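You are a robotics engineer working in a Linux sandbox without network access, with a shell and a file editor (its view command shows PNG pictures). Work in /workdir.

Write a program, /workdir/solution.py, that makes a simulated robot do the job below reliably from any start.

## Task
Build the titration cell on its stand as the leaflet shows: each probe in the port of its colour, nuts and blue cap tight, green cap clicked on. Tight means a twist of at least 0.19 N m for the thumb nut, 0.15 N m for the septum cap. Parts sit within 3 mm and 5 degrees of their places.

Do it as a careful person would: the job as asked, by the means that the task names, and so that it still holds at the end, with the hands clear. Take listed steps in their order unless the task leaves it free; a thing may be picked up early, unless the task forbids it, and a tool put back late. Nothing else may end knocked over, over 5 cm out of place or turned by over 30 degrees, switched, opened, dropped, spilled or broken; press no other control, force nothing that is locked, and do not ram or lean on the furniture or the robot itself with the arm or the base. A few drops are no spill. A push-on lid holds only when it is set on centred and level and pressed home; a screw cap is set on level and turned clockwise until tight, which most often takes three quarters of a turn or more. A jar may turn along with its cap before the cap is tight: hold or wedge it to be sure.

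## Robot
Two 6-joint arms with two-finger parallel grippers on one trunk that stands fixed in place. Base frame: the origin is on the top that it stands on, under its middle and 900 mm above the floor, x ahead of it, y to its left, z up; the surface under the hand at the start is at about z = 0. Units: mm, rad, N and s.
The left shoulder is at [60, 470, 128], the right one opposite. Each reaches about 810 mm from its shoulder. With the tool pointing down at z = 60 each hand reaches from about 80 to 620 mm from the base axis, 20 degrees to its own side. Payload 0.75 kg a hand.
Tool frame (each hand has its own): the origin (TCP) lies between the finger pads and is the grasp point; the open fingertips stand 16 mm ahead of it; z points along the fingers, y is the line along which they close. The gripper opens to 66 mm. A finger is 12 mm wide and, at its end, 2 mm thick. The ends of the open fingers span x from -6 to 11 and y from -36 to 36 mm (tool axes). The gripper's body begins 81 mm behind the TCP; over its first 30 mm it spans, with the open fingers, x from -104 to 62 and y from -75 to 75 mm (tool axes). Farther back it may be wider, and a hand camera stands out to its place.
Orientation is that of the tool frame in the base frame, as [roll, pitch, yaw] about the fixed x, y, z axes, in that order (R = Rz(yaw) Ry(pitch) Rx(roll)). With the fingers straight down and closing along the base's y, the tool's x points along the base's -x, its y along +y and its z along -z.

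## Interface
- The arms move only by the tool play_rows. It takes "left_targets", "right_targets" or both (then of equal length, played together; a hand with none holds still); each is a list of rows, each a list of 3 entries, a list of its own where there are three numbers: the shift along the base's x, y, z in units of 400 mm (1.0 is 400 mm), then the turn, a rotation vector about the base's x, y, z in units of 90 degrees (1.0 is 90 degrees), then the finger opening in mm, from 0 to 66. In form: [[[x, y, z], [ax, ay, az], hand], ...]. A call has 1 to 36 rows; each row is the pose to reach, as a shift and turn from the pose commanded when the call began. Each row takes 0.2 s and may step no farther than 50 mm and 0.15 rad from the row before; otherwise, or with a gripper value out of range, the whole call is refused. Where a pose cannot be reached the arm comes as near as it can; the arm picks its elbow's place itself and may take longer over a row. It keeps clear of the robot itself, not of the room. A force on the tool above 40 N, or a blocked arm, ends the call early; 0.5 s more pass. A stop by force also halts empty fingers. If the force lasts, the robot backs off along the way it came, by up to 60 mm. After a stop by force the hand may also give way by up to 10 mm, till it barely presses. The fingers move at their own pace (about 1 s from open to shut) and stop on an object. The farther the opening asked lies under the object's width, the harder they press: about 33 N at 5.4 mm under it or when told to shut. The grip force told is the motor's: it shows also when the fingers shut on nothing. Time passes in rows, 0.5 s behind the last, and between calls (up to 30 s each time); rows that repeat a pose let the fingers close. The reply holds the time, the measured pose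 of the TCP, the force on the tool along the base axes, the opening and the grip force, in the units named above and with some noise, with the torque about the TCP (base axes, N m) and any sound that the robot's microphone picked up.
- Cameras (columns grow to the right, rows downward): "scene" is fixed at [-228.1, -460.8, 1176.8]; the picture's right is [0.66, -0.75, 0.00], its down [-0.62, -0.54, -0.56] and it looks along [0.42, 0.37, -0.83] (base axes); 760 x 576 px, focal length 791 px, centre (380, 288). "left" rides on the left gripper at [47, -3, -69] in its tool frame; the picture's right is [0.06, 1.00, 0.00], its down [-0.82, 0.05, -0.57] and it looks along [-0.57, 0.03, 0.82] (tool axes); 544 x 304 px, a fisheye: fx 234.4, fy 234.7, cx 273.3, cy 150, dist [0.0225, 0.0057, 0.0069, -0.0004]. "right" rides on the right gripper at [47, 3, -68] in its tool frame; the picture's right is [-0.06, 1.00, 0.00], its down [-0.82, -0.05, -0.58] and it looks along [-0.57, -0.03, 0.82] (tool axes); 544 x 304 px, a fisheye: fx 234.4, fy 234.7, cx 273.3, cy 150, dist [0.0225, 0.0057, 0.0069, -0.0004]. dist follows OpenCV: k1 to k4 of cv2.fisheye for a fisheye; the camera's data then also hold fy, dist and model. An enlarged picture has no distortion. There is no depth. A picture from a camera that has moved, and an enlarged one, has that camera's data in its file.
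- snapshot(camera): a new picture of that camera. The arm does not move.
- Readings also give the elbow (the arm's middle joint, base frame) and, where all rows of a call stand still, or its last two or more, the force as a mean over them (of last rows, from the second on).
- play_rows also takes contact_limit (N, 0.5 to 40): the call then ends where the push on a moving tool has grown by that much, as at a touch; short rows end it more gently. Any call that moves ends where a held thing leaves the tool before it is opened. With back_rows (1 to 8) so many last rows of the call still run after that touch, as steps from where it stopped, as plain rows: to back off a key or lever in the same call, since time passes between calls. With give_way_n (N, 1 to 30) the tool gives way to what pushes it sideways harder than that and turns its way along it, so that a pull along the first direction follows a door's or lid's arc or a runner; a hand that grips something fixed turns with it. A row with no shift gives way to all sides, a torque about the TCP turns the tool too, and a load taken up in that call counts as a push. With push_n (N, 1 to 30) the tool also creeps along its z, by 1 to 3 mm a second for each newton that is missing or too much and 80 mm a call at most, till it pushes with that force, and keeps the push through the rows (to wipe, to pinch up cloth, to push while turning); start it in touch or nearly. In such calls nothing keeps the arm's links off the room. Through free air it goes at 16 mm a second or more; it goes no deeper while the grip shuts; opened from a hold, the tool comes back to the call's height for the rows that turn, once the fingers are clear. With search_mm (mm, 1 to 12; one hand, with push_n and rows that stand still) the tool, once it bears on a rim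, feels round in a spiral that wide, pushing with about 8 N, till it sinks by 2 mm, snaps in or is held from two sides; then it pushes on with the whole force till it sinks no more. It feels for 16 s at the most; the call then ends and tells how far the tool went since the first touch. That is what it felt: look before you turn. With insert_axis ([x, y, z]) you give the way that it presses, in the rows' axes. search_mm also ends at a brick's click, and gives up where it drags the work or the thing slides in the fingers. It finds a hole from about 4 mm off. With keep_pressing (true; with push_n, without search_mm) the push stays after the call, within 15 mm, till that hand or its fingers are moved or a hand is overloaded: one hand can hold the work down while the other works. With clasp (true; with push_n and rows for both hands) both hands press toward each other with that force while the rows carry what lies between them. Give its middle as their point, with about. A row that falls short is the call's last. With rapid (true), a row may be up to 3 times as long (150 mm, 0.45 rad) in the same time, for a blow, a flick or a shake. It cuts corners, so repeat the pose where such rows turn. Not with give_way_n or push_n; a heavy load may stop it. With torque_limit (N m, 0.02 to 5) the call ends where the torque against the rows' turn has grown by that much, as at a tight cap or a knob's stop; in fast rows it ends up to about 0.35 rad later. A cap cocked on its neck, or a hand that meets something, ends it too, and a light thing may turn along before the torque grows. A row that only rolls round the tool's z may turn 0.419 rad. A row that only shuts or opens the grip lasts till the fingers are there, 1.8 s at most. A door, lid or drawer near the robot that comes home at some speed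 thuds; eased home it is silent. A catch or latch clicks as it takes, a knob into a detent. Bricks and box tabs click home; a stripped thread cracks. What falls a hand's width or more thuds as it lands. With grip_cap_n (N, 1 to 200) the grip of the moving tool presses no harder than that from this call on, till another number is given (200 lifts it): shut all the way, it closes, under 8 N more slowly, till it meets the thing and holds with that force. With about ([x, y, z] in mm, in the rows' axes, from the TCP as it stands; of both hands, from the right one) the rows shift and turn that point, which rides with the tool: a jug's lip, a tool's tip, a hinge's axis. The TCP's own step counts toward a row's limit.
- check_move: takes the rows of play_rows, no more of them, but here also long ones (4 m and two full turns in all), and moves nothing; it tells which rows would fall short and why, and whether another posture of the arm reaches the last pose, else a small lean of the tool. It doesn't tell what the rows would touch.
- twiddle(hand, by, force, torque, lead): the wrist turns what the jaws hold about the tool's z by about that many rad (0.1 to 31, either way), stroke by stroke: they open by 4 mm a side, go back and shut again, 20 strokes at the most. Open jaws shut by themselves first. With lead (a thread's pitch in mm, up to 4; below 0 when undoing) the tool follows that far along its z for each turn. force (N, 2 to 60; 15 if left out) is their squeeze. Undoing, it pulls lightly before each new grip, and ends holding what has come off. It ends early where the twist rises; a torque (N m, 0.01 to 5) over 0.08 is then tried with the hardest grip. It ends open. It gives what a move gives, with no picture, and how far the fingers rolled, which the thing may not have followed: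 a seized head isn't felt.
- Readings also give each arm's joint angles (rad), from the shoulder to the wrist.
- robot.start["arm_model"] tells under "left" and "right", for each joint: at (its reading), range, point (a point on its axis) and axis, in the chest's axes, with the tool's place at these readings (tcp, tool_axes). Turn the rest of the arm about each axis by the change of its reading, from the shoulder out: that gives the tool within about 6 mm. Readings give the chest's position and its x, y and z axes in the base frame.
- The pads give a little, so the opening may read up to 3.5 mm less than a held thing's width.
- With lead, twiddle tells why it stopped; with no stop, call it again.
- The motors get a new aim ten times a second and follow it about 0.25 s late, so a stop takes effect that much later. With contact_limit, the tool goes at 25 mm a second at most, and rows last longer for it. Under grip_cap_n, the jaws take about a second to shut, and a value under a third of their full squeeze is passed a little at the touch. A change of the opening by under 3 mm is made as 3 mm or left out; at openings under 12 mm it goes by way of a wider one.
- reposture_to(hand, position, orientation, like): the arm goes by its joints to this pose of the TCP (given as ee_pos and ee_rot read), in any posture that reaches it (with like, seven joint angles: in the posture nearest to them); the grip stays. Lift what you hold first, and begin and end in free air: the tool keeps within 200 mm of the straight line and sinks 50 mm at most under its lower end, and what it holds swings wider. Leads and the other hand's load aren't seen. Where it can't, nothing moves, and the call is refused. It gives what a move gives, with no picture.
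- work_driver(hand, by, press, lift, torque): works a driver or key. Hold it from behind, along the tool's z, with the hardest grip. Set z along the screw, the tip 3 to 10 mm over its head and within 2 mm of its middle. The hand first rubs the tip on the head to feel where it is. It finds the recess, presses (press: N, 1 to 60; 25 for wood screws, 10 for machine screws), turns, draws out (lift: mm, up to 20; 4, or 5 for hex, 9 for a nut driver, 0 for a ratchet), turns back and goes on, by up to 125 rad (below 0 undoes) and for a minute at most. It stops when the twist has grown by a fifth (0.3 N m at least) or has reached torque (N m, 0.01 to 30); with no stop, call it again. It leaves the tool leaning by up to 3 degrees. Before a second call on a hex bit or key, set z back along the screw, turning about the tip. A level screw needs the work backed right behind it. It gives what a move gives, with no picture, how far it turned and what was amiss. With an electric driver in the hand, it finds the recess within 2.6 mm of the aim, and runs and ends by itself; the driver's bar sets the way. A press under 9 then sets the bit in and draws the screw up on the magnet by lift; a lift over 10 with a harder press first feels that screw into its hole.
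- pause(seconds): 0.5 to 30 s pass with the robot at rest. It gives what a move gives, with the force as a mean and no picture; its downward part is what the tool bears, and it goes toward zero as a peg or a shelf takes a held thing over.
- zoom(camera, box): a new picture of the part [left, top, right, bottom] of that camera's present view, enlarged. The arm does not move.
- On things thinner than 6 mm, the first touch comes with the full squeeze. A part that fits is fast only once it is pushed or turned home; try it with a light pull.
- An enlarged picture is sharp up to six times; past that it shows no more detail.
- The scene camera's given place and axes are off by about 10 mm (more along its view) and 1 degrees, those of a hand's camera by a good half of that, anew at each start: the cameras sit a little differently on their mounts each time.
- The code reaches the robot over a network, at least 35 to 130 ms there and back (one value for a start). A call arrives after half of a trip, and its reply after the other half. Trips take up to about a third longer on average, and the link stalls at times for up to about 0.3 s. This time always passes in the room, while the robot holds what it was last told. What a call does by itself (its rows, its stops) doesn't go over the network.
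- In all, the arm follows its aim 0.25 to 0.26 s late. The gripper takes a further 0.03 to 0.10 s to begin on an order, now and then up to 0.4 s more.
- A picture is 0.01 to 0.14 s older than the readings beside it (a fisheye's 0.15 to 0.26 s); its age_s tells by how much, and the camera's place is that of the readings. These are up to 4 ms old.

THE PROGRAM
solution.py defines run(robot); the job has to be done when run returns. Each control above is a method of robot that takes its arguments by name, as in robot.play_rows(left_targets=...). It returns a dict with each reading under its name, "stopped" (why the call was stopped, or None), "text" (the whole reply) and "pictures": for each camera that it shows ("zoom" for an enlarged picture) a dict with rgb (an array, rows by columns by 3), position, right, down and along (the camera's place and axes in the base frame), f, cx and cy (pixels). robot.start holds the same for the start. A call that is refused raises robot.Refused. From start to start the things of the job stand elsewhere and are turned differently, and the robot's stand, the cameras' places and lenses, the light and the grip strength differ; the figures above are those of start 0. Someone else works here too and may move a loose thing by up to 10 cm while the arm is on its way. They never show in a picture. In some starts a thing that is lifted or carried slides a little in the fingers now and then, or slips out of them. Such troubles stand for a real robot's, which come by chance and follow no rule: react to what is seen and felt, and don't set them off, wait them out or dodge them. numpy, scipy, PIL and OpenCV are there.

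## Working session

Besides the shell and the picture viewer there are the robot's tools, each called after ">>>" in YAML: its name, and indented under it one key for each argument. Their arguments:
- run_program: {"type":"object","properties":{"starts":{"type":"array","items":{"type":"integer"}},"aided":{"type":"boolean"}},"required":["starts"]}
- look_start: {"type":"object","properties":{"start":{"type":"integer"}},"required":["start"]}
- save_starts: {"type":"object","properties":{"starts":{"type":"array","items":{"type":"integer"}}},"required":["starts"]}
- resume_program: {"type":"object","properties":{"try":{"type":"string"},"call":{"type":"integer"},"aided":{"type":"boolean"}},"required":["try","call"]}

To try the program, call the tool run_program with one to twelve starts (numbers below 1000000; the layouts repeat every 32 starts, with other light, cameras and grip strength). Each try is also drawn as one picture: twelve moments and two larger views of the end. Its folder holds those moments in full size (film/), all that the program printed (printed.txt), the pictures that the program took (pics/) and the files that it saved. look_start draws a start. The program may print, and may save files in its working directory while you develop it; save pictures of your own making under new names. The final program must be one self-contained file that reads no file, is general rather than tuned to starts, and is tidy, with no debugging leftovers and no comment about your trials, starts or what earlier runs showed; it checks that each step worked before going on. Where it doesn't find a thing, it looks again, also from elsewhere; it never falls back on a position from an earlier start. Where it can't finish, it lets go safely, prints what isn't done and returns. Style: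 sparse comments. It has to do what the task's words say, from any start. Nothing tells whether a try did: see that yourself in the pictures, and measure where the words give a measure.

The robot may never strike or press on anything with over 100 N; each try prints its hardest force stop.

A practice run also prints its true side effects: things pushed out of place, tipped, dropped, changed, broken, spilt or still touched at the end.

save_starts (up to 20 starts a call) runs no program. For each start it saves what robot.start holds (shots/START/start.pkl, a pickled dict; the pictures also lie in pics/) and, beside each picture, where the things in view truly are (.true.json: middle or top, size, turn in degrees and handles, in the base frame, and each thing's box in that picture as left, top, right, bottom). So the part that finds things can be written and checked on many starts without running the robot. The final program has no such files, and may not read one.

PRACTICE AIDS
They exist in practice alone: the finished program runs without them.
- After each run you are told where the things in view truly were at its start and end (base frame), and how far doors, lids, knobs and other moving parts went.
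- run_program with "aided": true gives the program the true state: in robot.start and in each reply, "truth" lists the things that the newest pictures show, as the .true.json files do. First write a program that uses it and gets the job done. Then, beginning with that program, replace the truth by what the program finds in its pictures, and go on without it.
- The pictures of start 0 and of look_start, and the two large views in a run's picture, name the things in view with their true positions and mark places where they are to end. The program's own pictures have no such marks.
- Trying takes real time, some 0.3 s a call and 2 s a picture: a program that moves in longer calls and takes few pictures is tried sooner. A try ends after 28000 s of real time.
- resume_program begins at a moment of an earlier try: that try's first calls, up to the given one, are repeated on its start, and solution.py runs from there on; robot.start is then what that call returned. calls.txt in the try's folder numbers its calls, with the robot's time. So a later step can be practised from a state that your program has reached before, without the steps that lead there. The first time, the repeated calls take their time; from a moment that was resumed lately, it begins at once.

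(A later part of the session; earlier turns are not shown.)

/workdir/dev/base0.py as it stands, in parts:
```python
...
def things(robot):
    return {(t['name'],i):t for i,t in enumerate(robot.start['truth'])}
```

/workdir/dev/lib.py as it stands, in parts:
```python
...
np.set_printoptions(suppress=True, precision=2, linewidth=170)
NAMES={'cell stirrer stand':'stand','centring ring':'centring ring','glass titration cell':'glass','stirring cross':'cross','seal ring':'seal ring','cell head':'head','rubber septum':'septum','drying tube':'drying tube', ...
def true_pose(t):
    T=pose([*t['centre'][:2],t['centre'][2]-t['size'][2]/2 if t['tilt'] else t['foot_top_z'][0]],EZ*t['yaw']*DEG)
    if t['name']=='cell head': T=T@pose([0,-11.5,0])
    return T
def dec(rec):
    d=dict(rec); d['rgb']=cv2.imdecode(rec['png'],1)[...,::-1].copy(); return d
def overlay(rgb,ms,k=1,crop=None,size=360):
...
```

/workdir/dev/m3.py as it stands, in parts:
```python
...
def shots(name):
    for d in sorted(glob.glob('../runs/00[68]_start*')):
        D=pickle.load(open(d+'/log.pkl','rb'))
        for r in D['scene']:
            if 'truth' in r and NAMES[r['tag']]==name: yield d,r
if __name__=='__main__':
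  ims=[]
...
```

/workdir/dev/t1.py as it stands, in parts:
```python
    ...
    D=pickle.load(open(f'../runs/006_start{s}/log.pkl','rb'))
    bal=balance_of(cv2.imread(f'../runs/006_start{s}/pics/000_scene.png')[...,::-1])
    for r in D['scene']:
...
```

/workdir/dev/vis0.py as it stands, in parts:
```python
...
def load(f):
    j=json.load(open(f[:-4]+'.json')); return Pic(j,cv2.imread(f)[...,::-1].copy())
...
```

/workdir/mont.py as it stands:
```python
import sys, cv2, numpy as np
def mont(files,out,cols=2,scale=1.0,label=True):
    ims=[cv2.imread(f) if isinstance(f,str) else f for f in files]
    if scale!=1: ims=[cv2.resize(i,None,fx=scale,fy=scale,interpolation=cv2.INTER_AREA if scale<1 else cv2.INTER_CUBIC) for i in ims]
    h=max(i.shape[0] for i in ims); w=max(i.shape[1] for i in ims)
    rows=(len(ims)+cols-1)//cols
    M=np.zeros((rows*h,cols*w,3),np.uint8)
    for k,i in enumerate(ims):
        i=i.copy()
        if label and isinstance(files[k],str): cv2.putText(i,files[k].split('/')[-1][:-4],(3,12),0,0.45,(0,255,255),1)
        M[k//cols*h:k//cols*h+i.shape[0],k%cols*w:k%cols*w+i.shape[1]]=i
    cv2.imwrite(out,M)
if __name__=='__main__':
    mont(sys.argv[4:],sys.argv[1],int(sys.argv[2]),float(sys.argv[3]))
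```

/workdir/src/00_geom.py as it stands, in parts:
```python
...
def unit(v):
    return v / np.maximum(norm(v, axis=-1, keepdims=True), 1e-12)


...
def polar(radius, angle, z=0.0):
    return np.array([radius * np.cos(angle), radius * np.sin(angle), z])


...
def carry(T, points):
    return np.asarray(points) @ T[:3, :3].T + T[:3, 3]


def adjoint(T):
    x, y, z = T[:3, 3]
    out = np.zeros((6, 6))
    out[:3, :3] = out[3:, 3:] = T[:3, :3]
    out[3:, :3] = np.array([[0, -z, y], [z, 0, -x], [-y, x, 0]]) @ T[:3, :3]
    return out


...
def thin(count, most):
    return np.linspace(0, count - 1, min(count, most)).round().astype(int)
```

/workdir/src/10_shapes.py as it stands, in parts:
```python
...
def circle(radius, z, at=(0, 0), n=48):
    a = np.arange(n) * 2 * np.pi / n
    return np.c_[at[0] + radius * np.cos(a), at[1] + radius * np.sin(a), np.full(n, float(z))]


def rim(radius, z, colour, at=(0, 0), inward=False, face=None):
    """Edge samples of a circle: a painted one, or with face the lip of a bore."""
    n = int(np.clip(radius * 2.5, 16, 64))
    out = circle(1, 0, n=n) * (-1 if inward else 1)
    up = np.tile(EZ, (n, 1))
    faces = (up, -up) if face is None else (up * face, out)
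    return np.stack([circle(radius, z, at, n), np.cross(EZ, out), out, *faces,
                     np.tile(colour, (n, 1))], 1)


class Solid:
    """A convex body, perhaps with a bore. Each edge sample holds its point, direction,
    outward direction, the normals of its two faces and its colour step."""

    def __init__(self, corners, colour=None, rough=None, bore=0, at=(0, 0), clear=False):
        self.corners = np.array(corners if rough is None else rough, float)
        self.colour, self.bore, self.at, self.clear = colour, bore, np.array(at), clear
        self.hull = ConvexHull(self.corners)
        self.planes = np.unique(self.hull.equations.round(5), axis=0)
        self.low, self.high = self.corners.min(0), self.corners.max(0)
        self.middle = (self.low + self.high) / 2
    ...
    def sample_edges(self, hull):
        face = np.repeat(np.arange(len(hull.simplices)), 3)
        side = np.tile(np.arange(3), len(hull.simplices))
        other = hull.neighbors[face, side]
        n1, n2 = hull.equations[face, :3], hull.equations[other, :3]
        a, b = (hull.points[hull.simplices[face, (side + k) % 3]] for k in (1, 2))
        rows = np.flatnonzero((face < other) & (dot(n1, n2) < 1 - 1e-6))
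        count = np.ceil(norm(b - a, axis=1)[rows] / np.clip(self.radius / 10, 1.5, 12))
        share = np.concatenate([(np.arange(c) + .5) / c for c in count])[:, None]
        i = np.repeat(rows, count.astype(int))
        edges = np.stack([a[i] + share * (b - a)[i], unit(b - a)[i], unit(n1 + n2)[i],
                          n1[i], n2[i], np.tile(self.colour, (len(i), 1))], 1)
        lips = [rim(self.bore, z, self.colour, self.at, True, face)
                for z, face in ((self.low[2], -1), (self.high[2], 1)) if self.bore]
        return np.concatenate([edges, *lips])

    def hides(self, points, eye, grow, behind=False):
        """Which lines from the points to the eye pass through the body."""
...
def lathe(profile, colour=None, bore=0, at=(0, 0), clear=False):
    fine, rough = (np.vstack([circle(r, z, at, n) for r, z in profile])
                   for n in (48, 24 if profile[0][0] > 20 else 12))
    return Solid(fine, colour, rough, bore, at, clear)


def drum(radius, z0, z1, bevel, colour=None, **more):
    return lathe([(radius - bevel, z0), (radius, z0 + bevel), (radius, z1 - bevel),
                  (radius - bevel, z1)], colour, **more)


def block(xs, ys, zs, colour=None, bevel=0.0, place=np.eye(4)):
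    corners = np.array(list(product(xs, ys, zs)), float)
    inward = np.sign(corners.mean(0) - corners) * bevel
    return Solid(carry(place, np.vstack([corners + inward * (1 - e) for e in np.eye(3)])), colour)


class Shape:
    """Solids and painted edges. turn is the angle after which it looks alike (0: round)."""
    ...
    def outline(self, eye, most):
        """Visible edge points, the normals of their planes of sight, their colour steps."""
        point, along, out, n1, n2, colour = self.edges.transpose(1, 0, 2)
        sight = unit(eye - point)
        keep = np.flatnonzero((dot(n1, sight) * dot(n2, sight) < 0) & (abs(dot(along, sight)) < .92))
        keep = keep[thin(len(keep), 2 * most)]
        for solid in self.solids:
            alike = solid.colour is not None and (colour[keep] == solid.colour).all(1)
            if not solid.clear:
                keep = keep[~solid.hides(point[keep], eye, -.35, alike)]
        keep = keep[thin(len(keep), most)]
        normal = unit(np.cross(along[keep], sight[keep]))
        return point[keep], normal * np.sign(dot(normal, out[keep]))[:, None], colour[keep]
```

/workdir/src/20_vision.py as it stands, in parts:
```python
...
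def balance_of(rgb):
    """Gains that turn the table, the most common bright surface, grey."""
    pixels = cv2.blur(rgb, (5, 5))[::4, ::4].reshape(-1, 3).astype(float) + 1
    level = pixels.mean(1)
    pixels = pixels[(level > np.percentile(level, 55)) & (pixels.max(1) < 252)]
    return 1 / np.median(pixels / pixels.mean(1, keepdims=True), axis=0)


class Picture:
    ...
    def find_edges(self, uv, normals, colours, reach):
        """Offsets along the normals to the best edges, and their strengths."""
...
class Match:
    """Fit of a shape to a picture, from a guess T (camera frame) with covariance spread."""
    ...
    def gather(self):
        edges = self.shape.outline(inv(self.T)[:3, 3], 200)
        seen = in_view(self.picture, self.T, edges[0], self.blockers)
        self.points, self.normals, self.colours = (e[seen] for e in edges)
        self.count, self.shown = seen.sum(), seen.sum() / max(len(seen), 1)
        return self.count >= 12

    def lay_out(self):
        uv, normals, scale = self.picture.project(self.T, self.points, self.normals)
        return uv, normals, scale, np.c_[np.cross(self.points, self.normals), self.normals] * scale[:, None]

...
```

View /workdir/tmp/a.png

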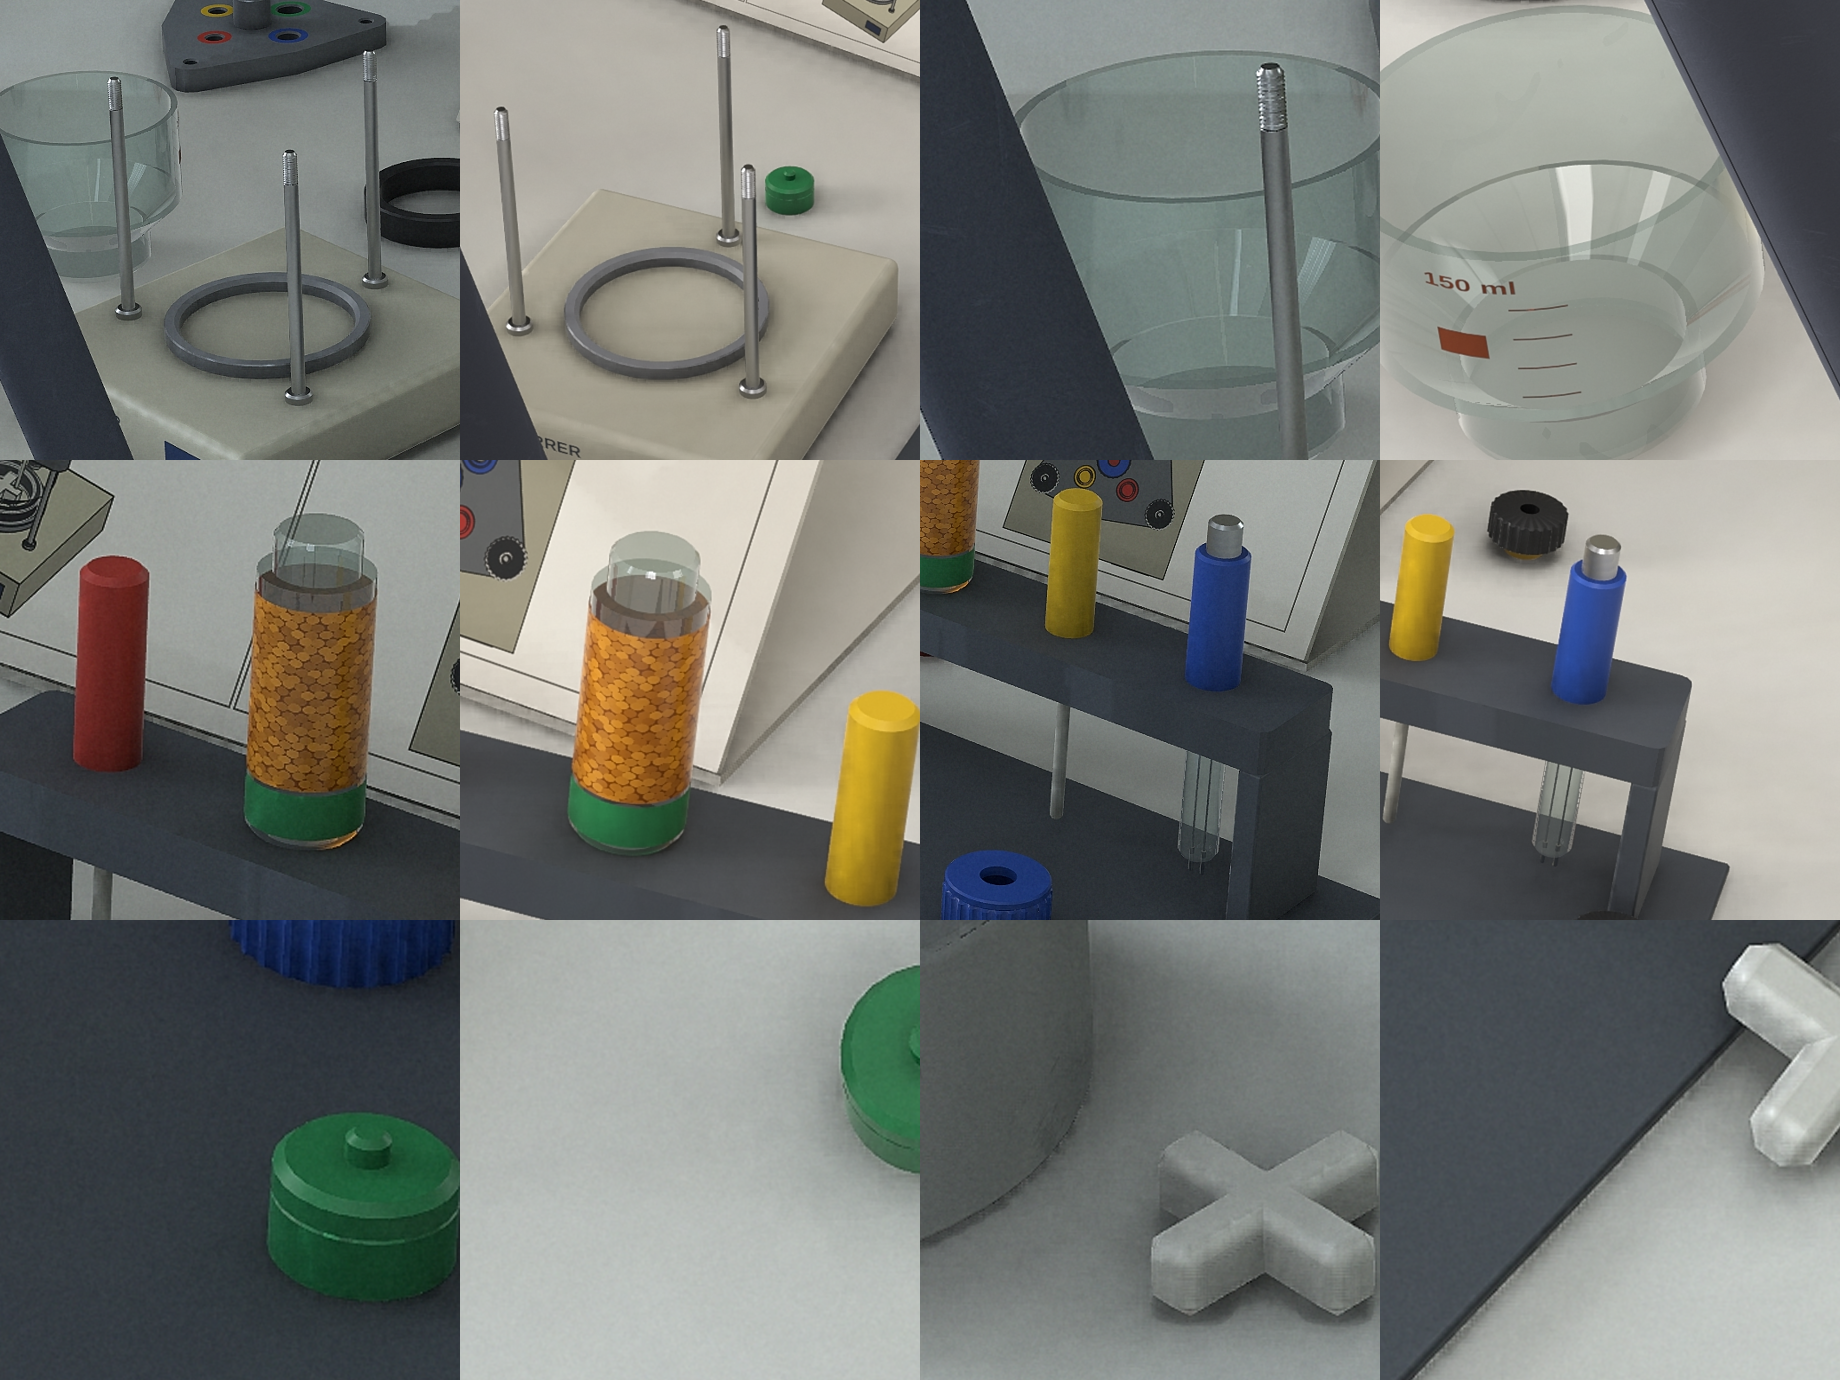

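```bash
cd /workdir/src; python3 - <<'E'
s=open('10_shapes.py').read()
s=s.replace('''    n = int(np.clip(radius * 2.5, 16, 64))
    out = circle(1, 0, n=n) * (-1 if inward else 1)
    up = np.tile(EZ, (n, 1))
    faces = (up, -up) if face is None else (up * face, out)
    return np.stack([circle(radius, z, at, n), np.cross(EZ, out), out, *faces,
                     np.tile(colour, (n, 1))], 1)
''','''    n = int(np.clip(radius * 3, 16, 96))
    out = circle(1, 0, n=n) * (-1 if inward else 1)
    up = np.tile(EZ, (n, 1))
    faces = (up, -up) if face is None else (up * face, out)
    return np.stack([circle(radius, z, at, n), np.cross(EZ, out) * 8 * radius / n, out, *faces,
                     np.tile(colour, (n, 1))], 1)
''')
s=s.replace('''    """A convex body, perhaps with a bore. Each edge sample holds its point, direction,
    outward direction, the normals of its two faces and its colour step."""''','''    """A convex body, perhaps with a bore. Each edge sample holds its point, its stretch of
    the edge, the outward direction, the normals of its two faces and its colour step."""''')
s=s.replace('''np.clip(self.radius / 10, 1.5, 12))''','''np.clip(self.radius / 16, 1.2, 12))''')
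s=s.replace('''        edges = np.stack([a[i] + share * (b - a)[i], unit(b - a)[i], unit(n1 + n2)[i],
                          n1[i], n2[i], np.tile(self.colour, (len(i), 1))], 1)''','''        stretch = (b - a)[i] / np.repeat(count, count.astype(int))[:, None]
        edges = np.stack([a[i] + share * (b - a)[i], stretch, unit(n1 + n2)[i],
                          n1[i], n2[i], np.tile(self.colour, (len(i), 1))], 1)''')
s=s.replace('''        keep = np.flatnonzero((dot(n1, sight) * dot(n2, sight) < 0) & (abs(dot(along, sight)) < .92))
        keep = keep[thin(len(keep), 2 * most)]
        for solid in self.solids:
            alike = solid.colour is not None and (colour[keep] == solid.colour).all(1)
            if not solid.clear:
                keep = keep[~solid.hides(point[keep], eye, -.35, alike)]
        keep = keep[thin(len(keep), most)]
''','''        keep = np.flatnonzero(dot(n1, sight) * dot(n2, sight) < 0)
        length = np.cumsum(norm(np.cross(along[keep], sight[keep]), axis=1))
        keep = keep[np.unique(np.searchsorted(length, np.linspace(0, length[-1:].sum(), most)[1:-1]))] \\
            if len(keep) else keep
        for solid in self.solids:
            alike = (colour[keep] == solid.colour).all(1) & (dot(n1[keep], n2[keep]) > -.99)
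            if not solid.clear:
                keep = keep[~solid.hides(point[keep], eye, -.35, alike)]
''')
open('10_shapes.py','w').write(s)
s=open('20_vision.py').read()
s=s.replace("[:3, 3], 200)","[:3, 3], 260)")
open('20_vision.py','w').write(s)
E
cat > 30_belief.py <<'E'
# ---------------------------------------------------------------- what is believed

def spread(tilt=0.0, yaw=0.0, side=0.0, up=0.0):
    return np.array([tilt * DEG, tilt * DEG, yaw * DEG, side, side, up])


class Belief:
    """One Kalman filter over the errors of the arms, the cameras and the places of all things."""
    SIZE = 200

    def __init__(self):
        self.P = np.zeros((self.SIZE, self.SIZE))
        self.members, self.used = [], 0

    def enrol(self, member, size):
        member.index = slice(self.used, self.used + size)
        self.used += size
        self.members.append(member)

    def relate(self, frame, thing):
        """The thing's pose in the frame, and how its error (own axes) hangs on the state."""
        T = thing.T
        J = adjoint(inv(T)) @ (thing.jacobian() - frame.jacobian())
        return inv(frame.T) @ T, J

    def correct(self, J, info, pull):
        """Takes in a measure of J x, in information form."""
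        PJ = self.P @ J.T
        mix = np.linalg.inv(np.eye(len(J)) + info @ J @ PJ)
        change = PJ @ mix @ pull
        self.P -= PJ @ mix @ info @ PJ.T
        self.P = (self.P + self.P.T) / 2
        for member in self.members:
            member.nudge(change[member.index])

    def blend(self, index, rows, sigma=0.0):
        """Replaces the errors at index by rows @ state plus fresh noise."""
        self.P[index] = rows @ self.P
        self.P[:, index] = self.P @ rows.T
        self.P[index, index] += np.diag(np.ones(len(rows)) * sigma ** 2)


class Ground:
    T = np.eye(4)

    def jacobian(self):
        return np.zeros((6, Belief.SIZE))


GROUND = Ground()


class Frame:
    """An uncertain pose relative to a parent."""

    def __init__(self, belief, parent=GROUND, local=np.eye(4), sigma=0.0):
        self.belief = belief
        belief.enrol(self, 6)
        self.reset(parent, local, sigma)

    @property
    def T(self):
        return self.parent.T @ self.local

    def jacobian(self):
        J = self.parent.jacobian()
        J[:, self.index] += adjoint(self.T)
        return J

    def nudge(self, change):
        self.local = self.local @ exp(change)

    def loosen(self, sigma, keep=1.0):
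        self.belief.blend(self.index, np.eye(Belief.SIZE)[self.index] * keep, sigma)

    def reset(self, parent, local, sigma):
        self.parent, self.local = parent, local
        self.loosen(sigma, 0.0)

    def attach(self, parent):
        self.local, J = self.belief.relate(parent, self)
        self.belief.blend(self.index, J)
        self.parent = parent

    def rides_on(self, frame):
        return self.parent is frame or isinstance(self.parent, Frame) and self.parent.rides_on(frame)


E
cat > ../dev/dims.py <<'E'
from lib import *
from scipy.spatial import cKDTree
def keep_small(d,r,size=None):
    return r
def load_all():
    out={}
    for d in sorted(glob.glob('../runs/00[68]_start*')):
        D=pickle.load(open(d+'/log.pkl','rb'))
        out[d]=(balance_of(cv2.imread(d+'/pics/000_scene.png')[...,::-1]),[r for r in D['scene'] if 'truth' in r],D['start']['truth'])
    return out
def calibrate():
    out={}
    for d,(bal,recs,truth) in load_all().items():
        B=Belief(); cam=None; sc=[]
        for r in sorted(recs,key=lambda r:['seal ring','centring ring','stand','septum','green cap','blue cap','nut','dosing tip','drain tube'].index(NAMES[r['tag']]) if NAMES[r['tag']] in ['seal ring','centring ring','stand','septum','green cap','blue cap','nut','dosing tip','drain tube'] else 99):
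            n=NAMES[r['tag']]
            if n in('glass','cross','stand','head','drying tube','electrode') or r['truth']['tilt']: continue
            p=Picture(dec(r),bal)
            if cam is None: cam=Frame(B,GROUND,p.stated,np.r_[[.014]*3,8,8,15]); th=Frame(B)
            th.reset(GROUND,true_pose(r['truth']),spread(.1,0,.4,.3))
            T,J=B.relate(cam,th); m=Match(p,SHAPES[n],T,J@B.P@J.T,[])
            sc.append(m.score)
            if m.score>.45 and m.surprise<25: B.correct(J,m.info,(m.info+m.prior)@m.twist)
        print(d[-8:],np.array(sc),np.degrees(log(inv(p.stated)@cam.T)[:3]),log(inv(p.stated)@cam.T)[3:])
        out[d]=cam.T
    pickle.dump(out,open('scenecams.pkl','wb'))
def fit(name,make,g,sig,its=6,show=8,floor=.25,tilt=.1):
    cams=pickle.load(open('scenecams.pkl','rb')); data=[]
    for d,(bal,recs,truth) in load_all().items():
        for r in recs:
            if NAMES[r['tag']]==name and not r['truth']['tilt']:
                Tw=true_pose(r['truth']); dd=dec(r)
                bl=[(SHAPES[NAMES[t['name']]].solids,inv(cams[d])@true_pose(t),1.5) for t in truth if t is not r['truth'] and t['centre']!=r['truth']['centre'] and NAMES[t['name']] in SHAPES]
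                data.append((dd['rgb'],Picture(dd,bal),inv(cams[d])@Tw,bl))
    g=np.array(g,float); g0=g.copy(); sig=np.array(sig,float)
    for it in range(its):
        sh=make(*g); eps=.004
        trees=[cKDTree(make(*(g+e*eps)).edges[:,0]) for e in np.eye(len(g))]
        A=np.diag(1/sig**2); b=(g0-g)/sig**2; ms=[]
        for rgb,p,T,bl in data:
            S=np.diag(spread(tilt,.4*(sh.turn>0),1.0,.6)**2); m=Match(p,sh,T,S,bl); ms.append(m)
            if m.count<12 or m.score<floor: continue
            uv,n,scale,J=m.lay_out(); reach=max(2,8*.65**it)
            off,st=p.find_edges(uv,n,m.colours,reach)
            G=np.array([dot(t.data[t.query(m.points)[1]]-m.points,m.normals)/eps for t in trees]).T.clip(-3,3)*scale[:,None]
            w=np.clip(st,0,1)*(st>.3)/(1+(off/(reach*.5))**2)*24/len(uv)/.5**2
            H=J.T@(J*w[:,None])+m.prior; K=J.T@(G*w[:,None])
            A+=G.T@(G*w[:,None])-K.T@np.linalg.solve(H,K); b+=G.T@(w*off)-K.T@np.linalg.solve(H,J.T@(w*off)-m.prior@m.twist)
        if it<its-1: g+=np.linalg.solve(A,b)*1.2
    print(name,g,'+-',np.sqrt(np.diag(np.linalg.inv(A)))); print('  scores',np.sort([m.score for m in ms])[::-1])
    o=np.argsort([-m.score for m in ms]); o=[i for i in o if ms[i].count>=12]
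    return [overlay(data[i][0],[ms[i]],crop=ms[i],size=400) for i in np.array(o)[thin(len(o)*3//4,show)]]
if __name__=='__main__': calibrate()
E
cd ../dev; time python3 dims.py
```

```text
_start14 [0.6  0.88 0.95 0.95 0.12 0.58 0.59 0.6  1.   1.  ] [ 1.08 -0.22 -0.47] [ 3.29  5.32 13.11]Traceback (most recent call last):
  File "/workdir/dev/dims.py", line 53, in <module>
    if __name__=='__main__': calibrate()
                             ~~~~~~~~~^^
  File "/workdir/dev/dims.py", line 21, in calibrate
    T,J=B.relate(cam,th); m=Match(p,SHAPES[n],T,J@B.P@J.T,[])
                                    ~~~~~~^^^
KeyError: 'rack'

real	0m1.753s
user	0m1.683s
sys	0m0.193s
```

```bash
cd /workdir/dev; sed -i "s/'drying tube','electrode') or/'drying tube','electrode','rack') or/" dims.py; python3 dims.py; python3 - <<'E'
from lib import *
for d in sorted(glob.glob('../runs/00[68]_start*')):
    D=pickle.load(open(d+'/log.pkl','rb'))
    for t in D['start']['truth']:
        if t['name']=='probe holder': print(d,t,[u['centre'] for u in D['start']['truth'] if u['name']=='drain tube'])
E
```

```text
_start14 [0.6  0.88 0.95 0.95 0.12 0.58 0.59 0.6  1.   1.  ] [ 1.08 -0.22 -0.47] [ 3.29  5.32 13.11]
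_start18 [0.9  0.63 1.   0.74 0.78 0.79 0.84 0.96 0.94] [ 0.33 -0.76  1.14] [ 3.03 -0.62  9.21]
6_start5 [0.83 0.42 0.97 1.   0.79 0.8  0.44 0.7  1.   1.  ] [0.76 0.06 0.25] [11.01  8.12  4.62]
6_start6 [0.06 0.92 0.99 1.   0.24 0.77 0.75 0.8  0.96 0.95] [ 1.   -0.96  1.03] [-13.52 -10.4    2.1 ]
8_start0 [0.72 0.97 1.   0.97 0.72 0.86 0.78 1.   1.  ] [-0.37 -0.6   0.21] [-18.71   3.79  -1.98]
8_start1 [0.67 0.96 0.94 0.98 0.9  0.92 0.96 0.93 0.99] [-0.35  0.08 -0.24] [  9.19 -16.11   5.65]
_start10 [0.56 0.13 0.1  0.12 0.18 0.22 0.28 0.27 0.39 0.42] [ 0.34  0.06 -0.33] [  1.87   6.   -19.54]
_start12 [0.36 0.96 0.98 1.   1.   0.74 0.73 0.86 1.   1.  ] [ 0.21 -0.16  1.09] [ 0.27 -3.1  -2.67]
_start15 [0.83 0.35 0.95 0.15 0.21 0.27 0.3  0.81 1.   1.  ] [ 0.42 -1.07 -0.41] [-1.32 17.33  4.33]
_start16 [0.68 0.66 0.97 1.   0.91 0.81 0.77 0.71 0.06 0.52] [-0.2  -0.65  0.11] [ -3.42   5.83 -17.64]
_start17 [0.83 0.69 0.98 0.98 0.82 0.85 0.87 0.81 1.   1.  ] [-0.34 -1.34 -0.22] [  2.3    4.74 -10.39]
8_start2 [0.72 0.84 1.   0.98 0.98 0.85 0.71 0.82 1.   1.  ] [ 0.63 -0.44 -0.14] [  0.18   1.52 -13.52]
8_start3 [0.62 0.97 0.98 1.   0.97 0.87 0.84 0.84 0.85 0.88] [-0.4   0.63  0.38] [ 11.54  -0.41 -15.38]
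8_start4 [0.58 0.33 0.98 0.99 0.9  0.72 0.8  0.85 0.83 0.85] [ 0.2  -0.23  0.36] [  4.7  -14.78   0.12]
8_start7 [0.06 0.96 0.98 0.97 0.76 0.81 0.85 0.88 0.9  0.93] [-0.05  0.17  0.7 ] [  3.18   1.22 -15.81]
8_start8 [0.55 0.94 0.5  0.98 0.92 0.79 0.81 0.82 1.   1.  ] [-0.16 -0.62 -0.41] [  0.19  -1.98 -13.71]
../runs/006_start18 {'name': 'probe holder', 'centre': [290.0, -95.0, 37.0], 'size': [250.0, 220.0, 74.0], 'yaw': -90.0, 'tilt': 0, 'foot_top_z': [0.0, 74.0]} [[370.0, -20.0, 63.0]]
```

```bash
cd /workdir/dev; cat > d1.py <<'E'
from dims import *
def stand(deck,bev,ro,ri,zr,b1,b2,rr,rod,tip):
    s=[block((-80,80),(-85,85),(0,deck),BEIGE,bev),lathe([(ro,deck),(ro,zr-b1),(ro-b1,zr)],SLATE,ri)]
    s+=[lathe([(rod,deck),(rod,153-tip),(rod-tip,153)],STEEL,at=polar(rr,a*DEG)[:2]) for a in (90,210,330)]
    return Shape(s,turn=6.28)
def head(rr,a,b,c,d,m,th,hole,nb,pr,*r):
    plan=np.array([carry(rot(t*DEG*EZ),[x,y,0])[:2] for t in (0,120,240) for x,y in ((a,b),(-a,b),(c,d),(-c,d),(0,-m))])
    plate=Solid([(x,y,z) for x,y in plan for z in (0,th)],GREY)
    marks=[rim(hole,th,GREY,polar(rr,t*DEG)[:2]) for t in (90,210,330)]+[rim(nb,32,GREY)]
    for t,col,i,o in zip((45,135,225,315),(BLUE,GREEN,YELLOW,RED),r[:4],r[4:]):
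        at=polar(pr,t*DEG)[:2]; marks+=[rim(o,th,col,at),rim(i,th,col,at,inward=True)]
    return Shape([plate,drum(10,15,32,.8)],marks,6.28)
def ring(r,ri,b): return Shape([drum(r,0,16,b,BLACK,bore=ri)])
def seal(r,ri,rs,z,b): return Shape([drum(r,z,12,b,ORANGE,bore=ri),drum(rs,0,z,b,ORANGE,bore=ri)])
def glass(r,rf,z1,z2,top):
    return Shape([lathe([(rf,z1),(r,z2),(r,top)],GLASS),lathe([(rf,0),(rf,z1)],GLASS)])
def cross(l,w,h,b): return Shape([block((-l,l),(-w,w),(0,h),WHITE,b),block((-w,w),(-l,l),(0,h),WHITE,b)],turn=1.57)
def nut(r,z,b,hole): return Shape([drum(r,z,17,b,BLACK),drum(7,0,z,.3)],[rim(hole,17,BLACK)])
def septum(r,z,b,rp,b2): return Shape([drum(r,z,14,b,RED),drum(rp,0,z,b2,RED)])
def bcap(r,b,hole,h): return Shape([drum(r,0,h,b,BLUE)],[rim(hole,h,BLACK)])
def gcap(r,h,b,b0): return Shape([lathe([(r-b0,0),(r,b0),(r,h-b),(r-b,h)],GREEN),drum(3,h,19,.8,GREEN)])
def tube(col): return lambda r,z0,z1,b: Shape([lathe([(r,z0),(r,z1-b),(r-b,z1)],col)])
def dry(r,z0,z1,z2,r2): return Shape([lathe([(r,z0),(r,z1)],GREEN),lathe([(r2,z1+.5),(r2,z2)],ORANGE)])
F={'stand':(stand,[33,2,46.5,39.5,41,1,1,66,3,1],[3]*10),
'head':(head,[66,4,76.5,9,73,54,16,3.5,6,30,6,8,5,5,10,12,9,9],[2]*18),
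'centring ring':(ring,[39,31,1],[2]*3),'seal ring':(seal,[50,40,43,8,.4],[2,2,2,2,.2]),
'glass':(glass,[47,30,20,40,82],[2,2,5,5,1]),'cross':(cross,[19,5,12,2],[1]*4),'nut':(nut,[12.7,5,.8,3],[1,1,.4,1]),
'septum':(septum,[10,7,.6,6,.8],[1,1,.3,1,.3]),'blue cap':(bcap,[15.2,.8,5,21],[1,.3,1,1]),'green cap':(gcap,[12.5,15,1.5,.5],[1,1,1,.2]),
'drain tube':(tube(RED),[7,66,110,1.2],[1,1,1,.5]),'dosing tip':(tube(YELLOW),[7,66,110,1.2],[1,1,1,.5]),'electrode':(tube(BLUE),[8,66,108,1],[1,1,3,.5]),
'drying tube':(dry,[12,15,24,62,11.8],[1,3,3,4,1])}
if __name__=='__main__':
  ims=[]
  for n in sys.argv[2:]: ims+=fit(n,*F[n],show=int(sys.argv[1]))
  mont(ims,'../tmp/a.png',4)
E
time python3 d1.py 4 stand head glass
```

```text
stand [35.43  3.48 46.15 39.45 40.68 -0.52  1.   66.17  2.93  3.51] +- [0.15 0.1  0.06 0.05 0.17 0.11 3.   0.03 0.02 0.37]
  scores [0.87 0.83 0.83 0.8  0.8  0.8  0.75 0.72 0.72 0.69 0.69 0.69 0.67 0.67 0.59 0.12]
head [66.11  3.24 77.65  8.58 74.37 52.99 14.6   3.47  6.59 30.1   7.43  8.47  5.96  5.94 11.47 12.44  9.95  9.96] +- [0.09 0.27 0.09 0.24 0.29 0.05 0.05 0.06 0.06 0.02 0.05 0.04 0.05 0.06 0.04 0.04 0.04 0.04]
  scores [0.93 0.92 0.91 0.91 0.9  0.9  0.89 0.89 0.88 0.88 0.88 0.88 0.86 0.86 0.53 0.15]
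glass [47.23 29.22 19.41 40.06 81.21] +- [0.02 0.05 0.37 0.13 0.08]
  scores [0.87 0.84 0.82 0.82 0.81 0.79 0.77 0.76 0.76 0.7  0.67 0.67 0.66 0.61 0.48 0.18]
real	0m17.043s
user	0m16.653s
sys	0m0.332s
```

View /workdir/tmp/a.png

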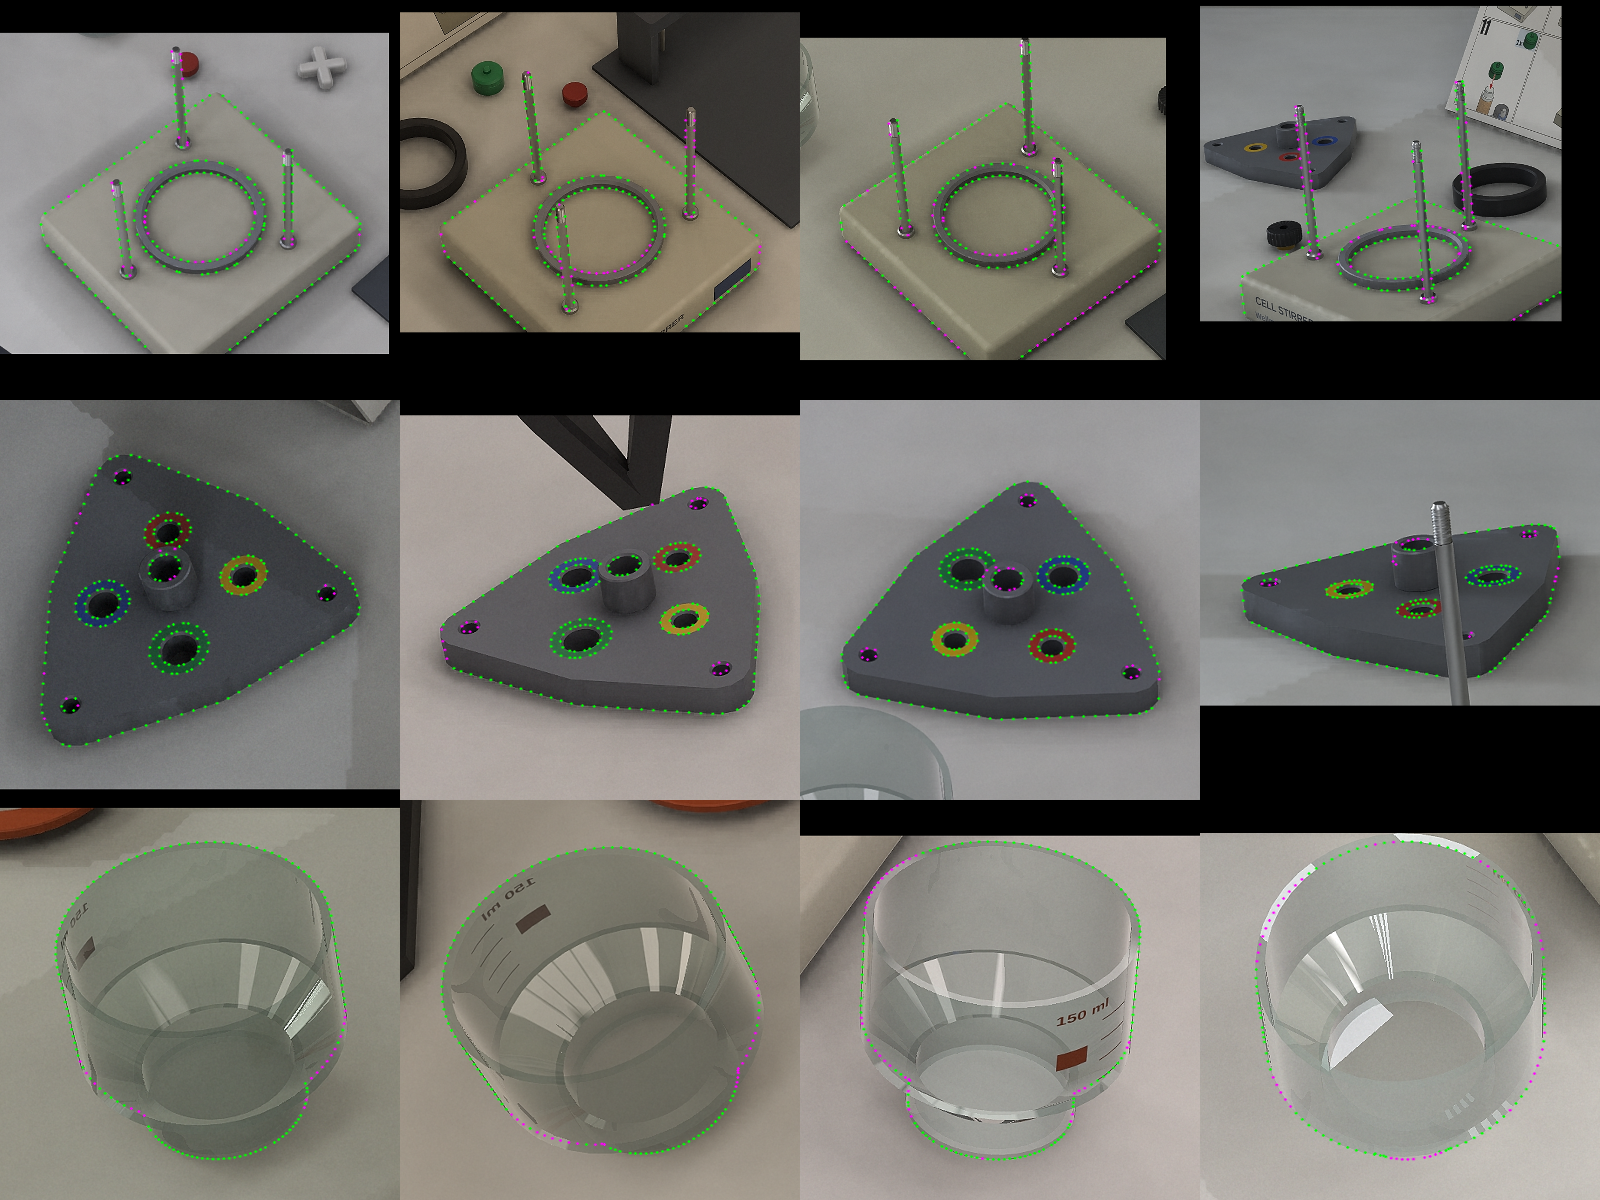

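```bash
cd /workdir/dev; time python3 d1.py 2 'centring ring' 'seal ring' cross nut septum 'blue cap' 'green cap' 'drain tube' electrode 'drying tube'; python3 -c "
import cv2;i=cv2.imread('../tmp/a.png');cv2.imwrite('../tmp/a.png',cv2.resize(i,None,fx=.8,fy=.8,interpolation=cv2.INTER_AREA))"
```

```text
centring ring [38.83 31.47  1.04] +- [0.03 0.02 0.05]
  scores [0.99 0.98 0.97 0.96 0.94 0.93 0.93 0.92 0.92 0.91 0.9  0.89 0.89 0.66 0.47 0.17]
seal ring [50.06 39.07 42.59  6.83  0.6 ] +- [0.03 0.02 0.11 0.07 0.06]
  scores [1.   0.99 0.99 0.99 0.99 0.98 0.98 0.98 0.98 0.97 0.74 0.73 0.67 0.67 0.49 0.06]
cross [19.06  5.07 12.    3.04] +- [0.03 0.02 0.09 0.05]
  scores [0.99 0.99 0.97 0.97 0.94 0.93 0.9  0.85 0.81 0.75 0.58 0.41 0.28 0.22]
nut [13.23  5.94  0.86  3.29] +- [0.01 0.05 0.03 0.01]
  scores [1.   1.   1.   1.   1.   1.   1.   1.   1.   1.   0.99 0.99 0.99 0.99 0.98 0.98 0.98 0.98 0.98 0.98 0.97 0.96 0.95 0.95 0.95 0.93 0.92 0.92 0.91 0.91 0.91 0.91 0.91
 0.9  0.9  0.88 0.88 0.87 0.87 0.84 0.83 0.83 0.82 0.8  0.51 0.22 0.16 0.05]
septum [9.68 6.19 0.72 6.12 1.17] +- [0.02 0.26 0.14 0.07 0.16]
  scores [1.   1.   1.   1.   1.   0.99 0.99 0.99 0.99 0.98 0.98 0.98 0.98 0.96 0.06]
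blue cap [15.68  0.98  5.36 21.27] +- [0.02 0.06 0.03 0.1 ]
  scores [1.   1.   0.99 0.99 0.99 0.99 0.99 0.99 0.98 0.93 0.93 0.9  0.23 0.13]
green cap [12.4  15.17  1.83  0.51] +- [0.01 0.18 0.18 0.14]
  scores [1.   1.   1.   1.   1.   1.   0.99 0.98 0.98 0.98 0.98 0.98 0.97 0.97 0.96 0.02]
drain tube [  7.15  66.2  110.13   1.55] +- [0.01 0.26 0.28 0.15]
  scores [1.   1.   1.   1.   1.   1.   1.   1.   1.   1.   1.   1.   1.   0.99 0.51 0.03]
electrode [  7.95  66.11 108.17   1.16] +- [0.01 0.29 0.47 0.4 ]
  scores [0.91 0.91 0.91 0.91 0.91 0.9  0.9  0.9  0.9  0.89 0.89 0.88 0.88 0.84 0.09 0.05]
drying tube [12.19 16.2  26.46 67.15 12.16] +- [0.03 0.3  0.29 0.29 0.01]
  scores [0.88 0.87 0.86 0.85 0.84 0.84 0.83 0.83 0.83 0.82 0.82 0.81 0.81 0.77 0.08 0.06]
real	0m24.827s
user	0m23.878s
sys	0m0.876s
```

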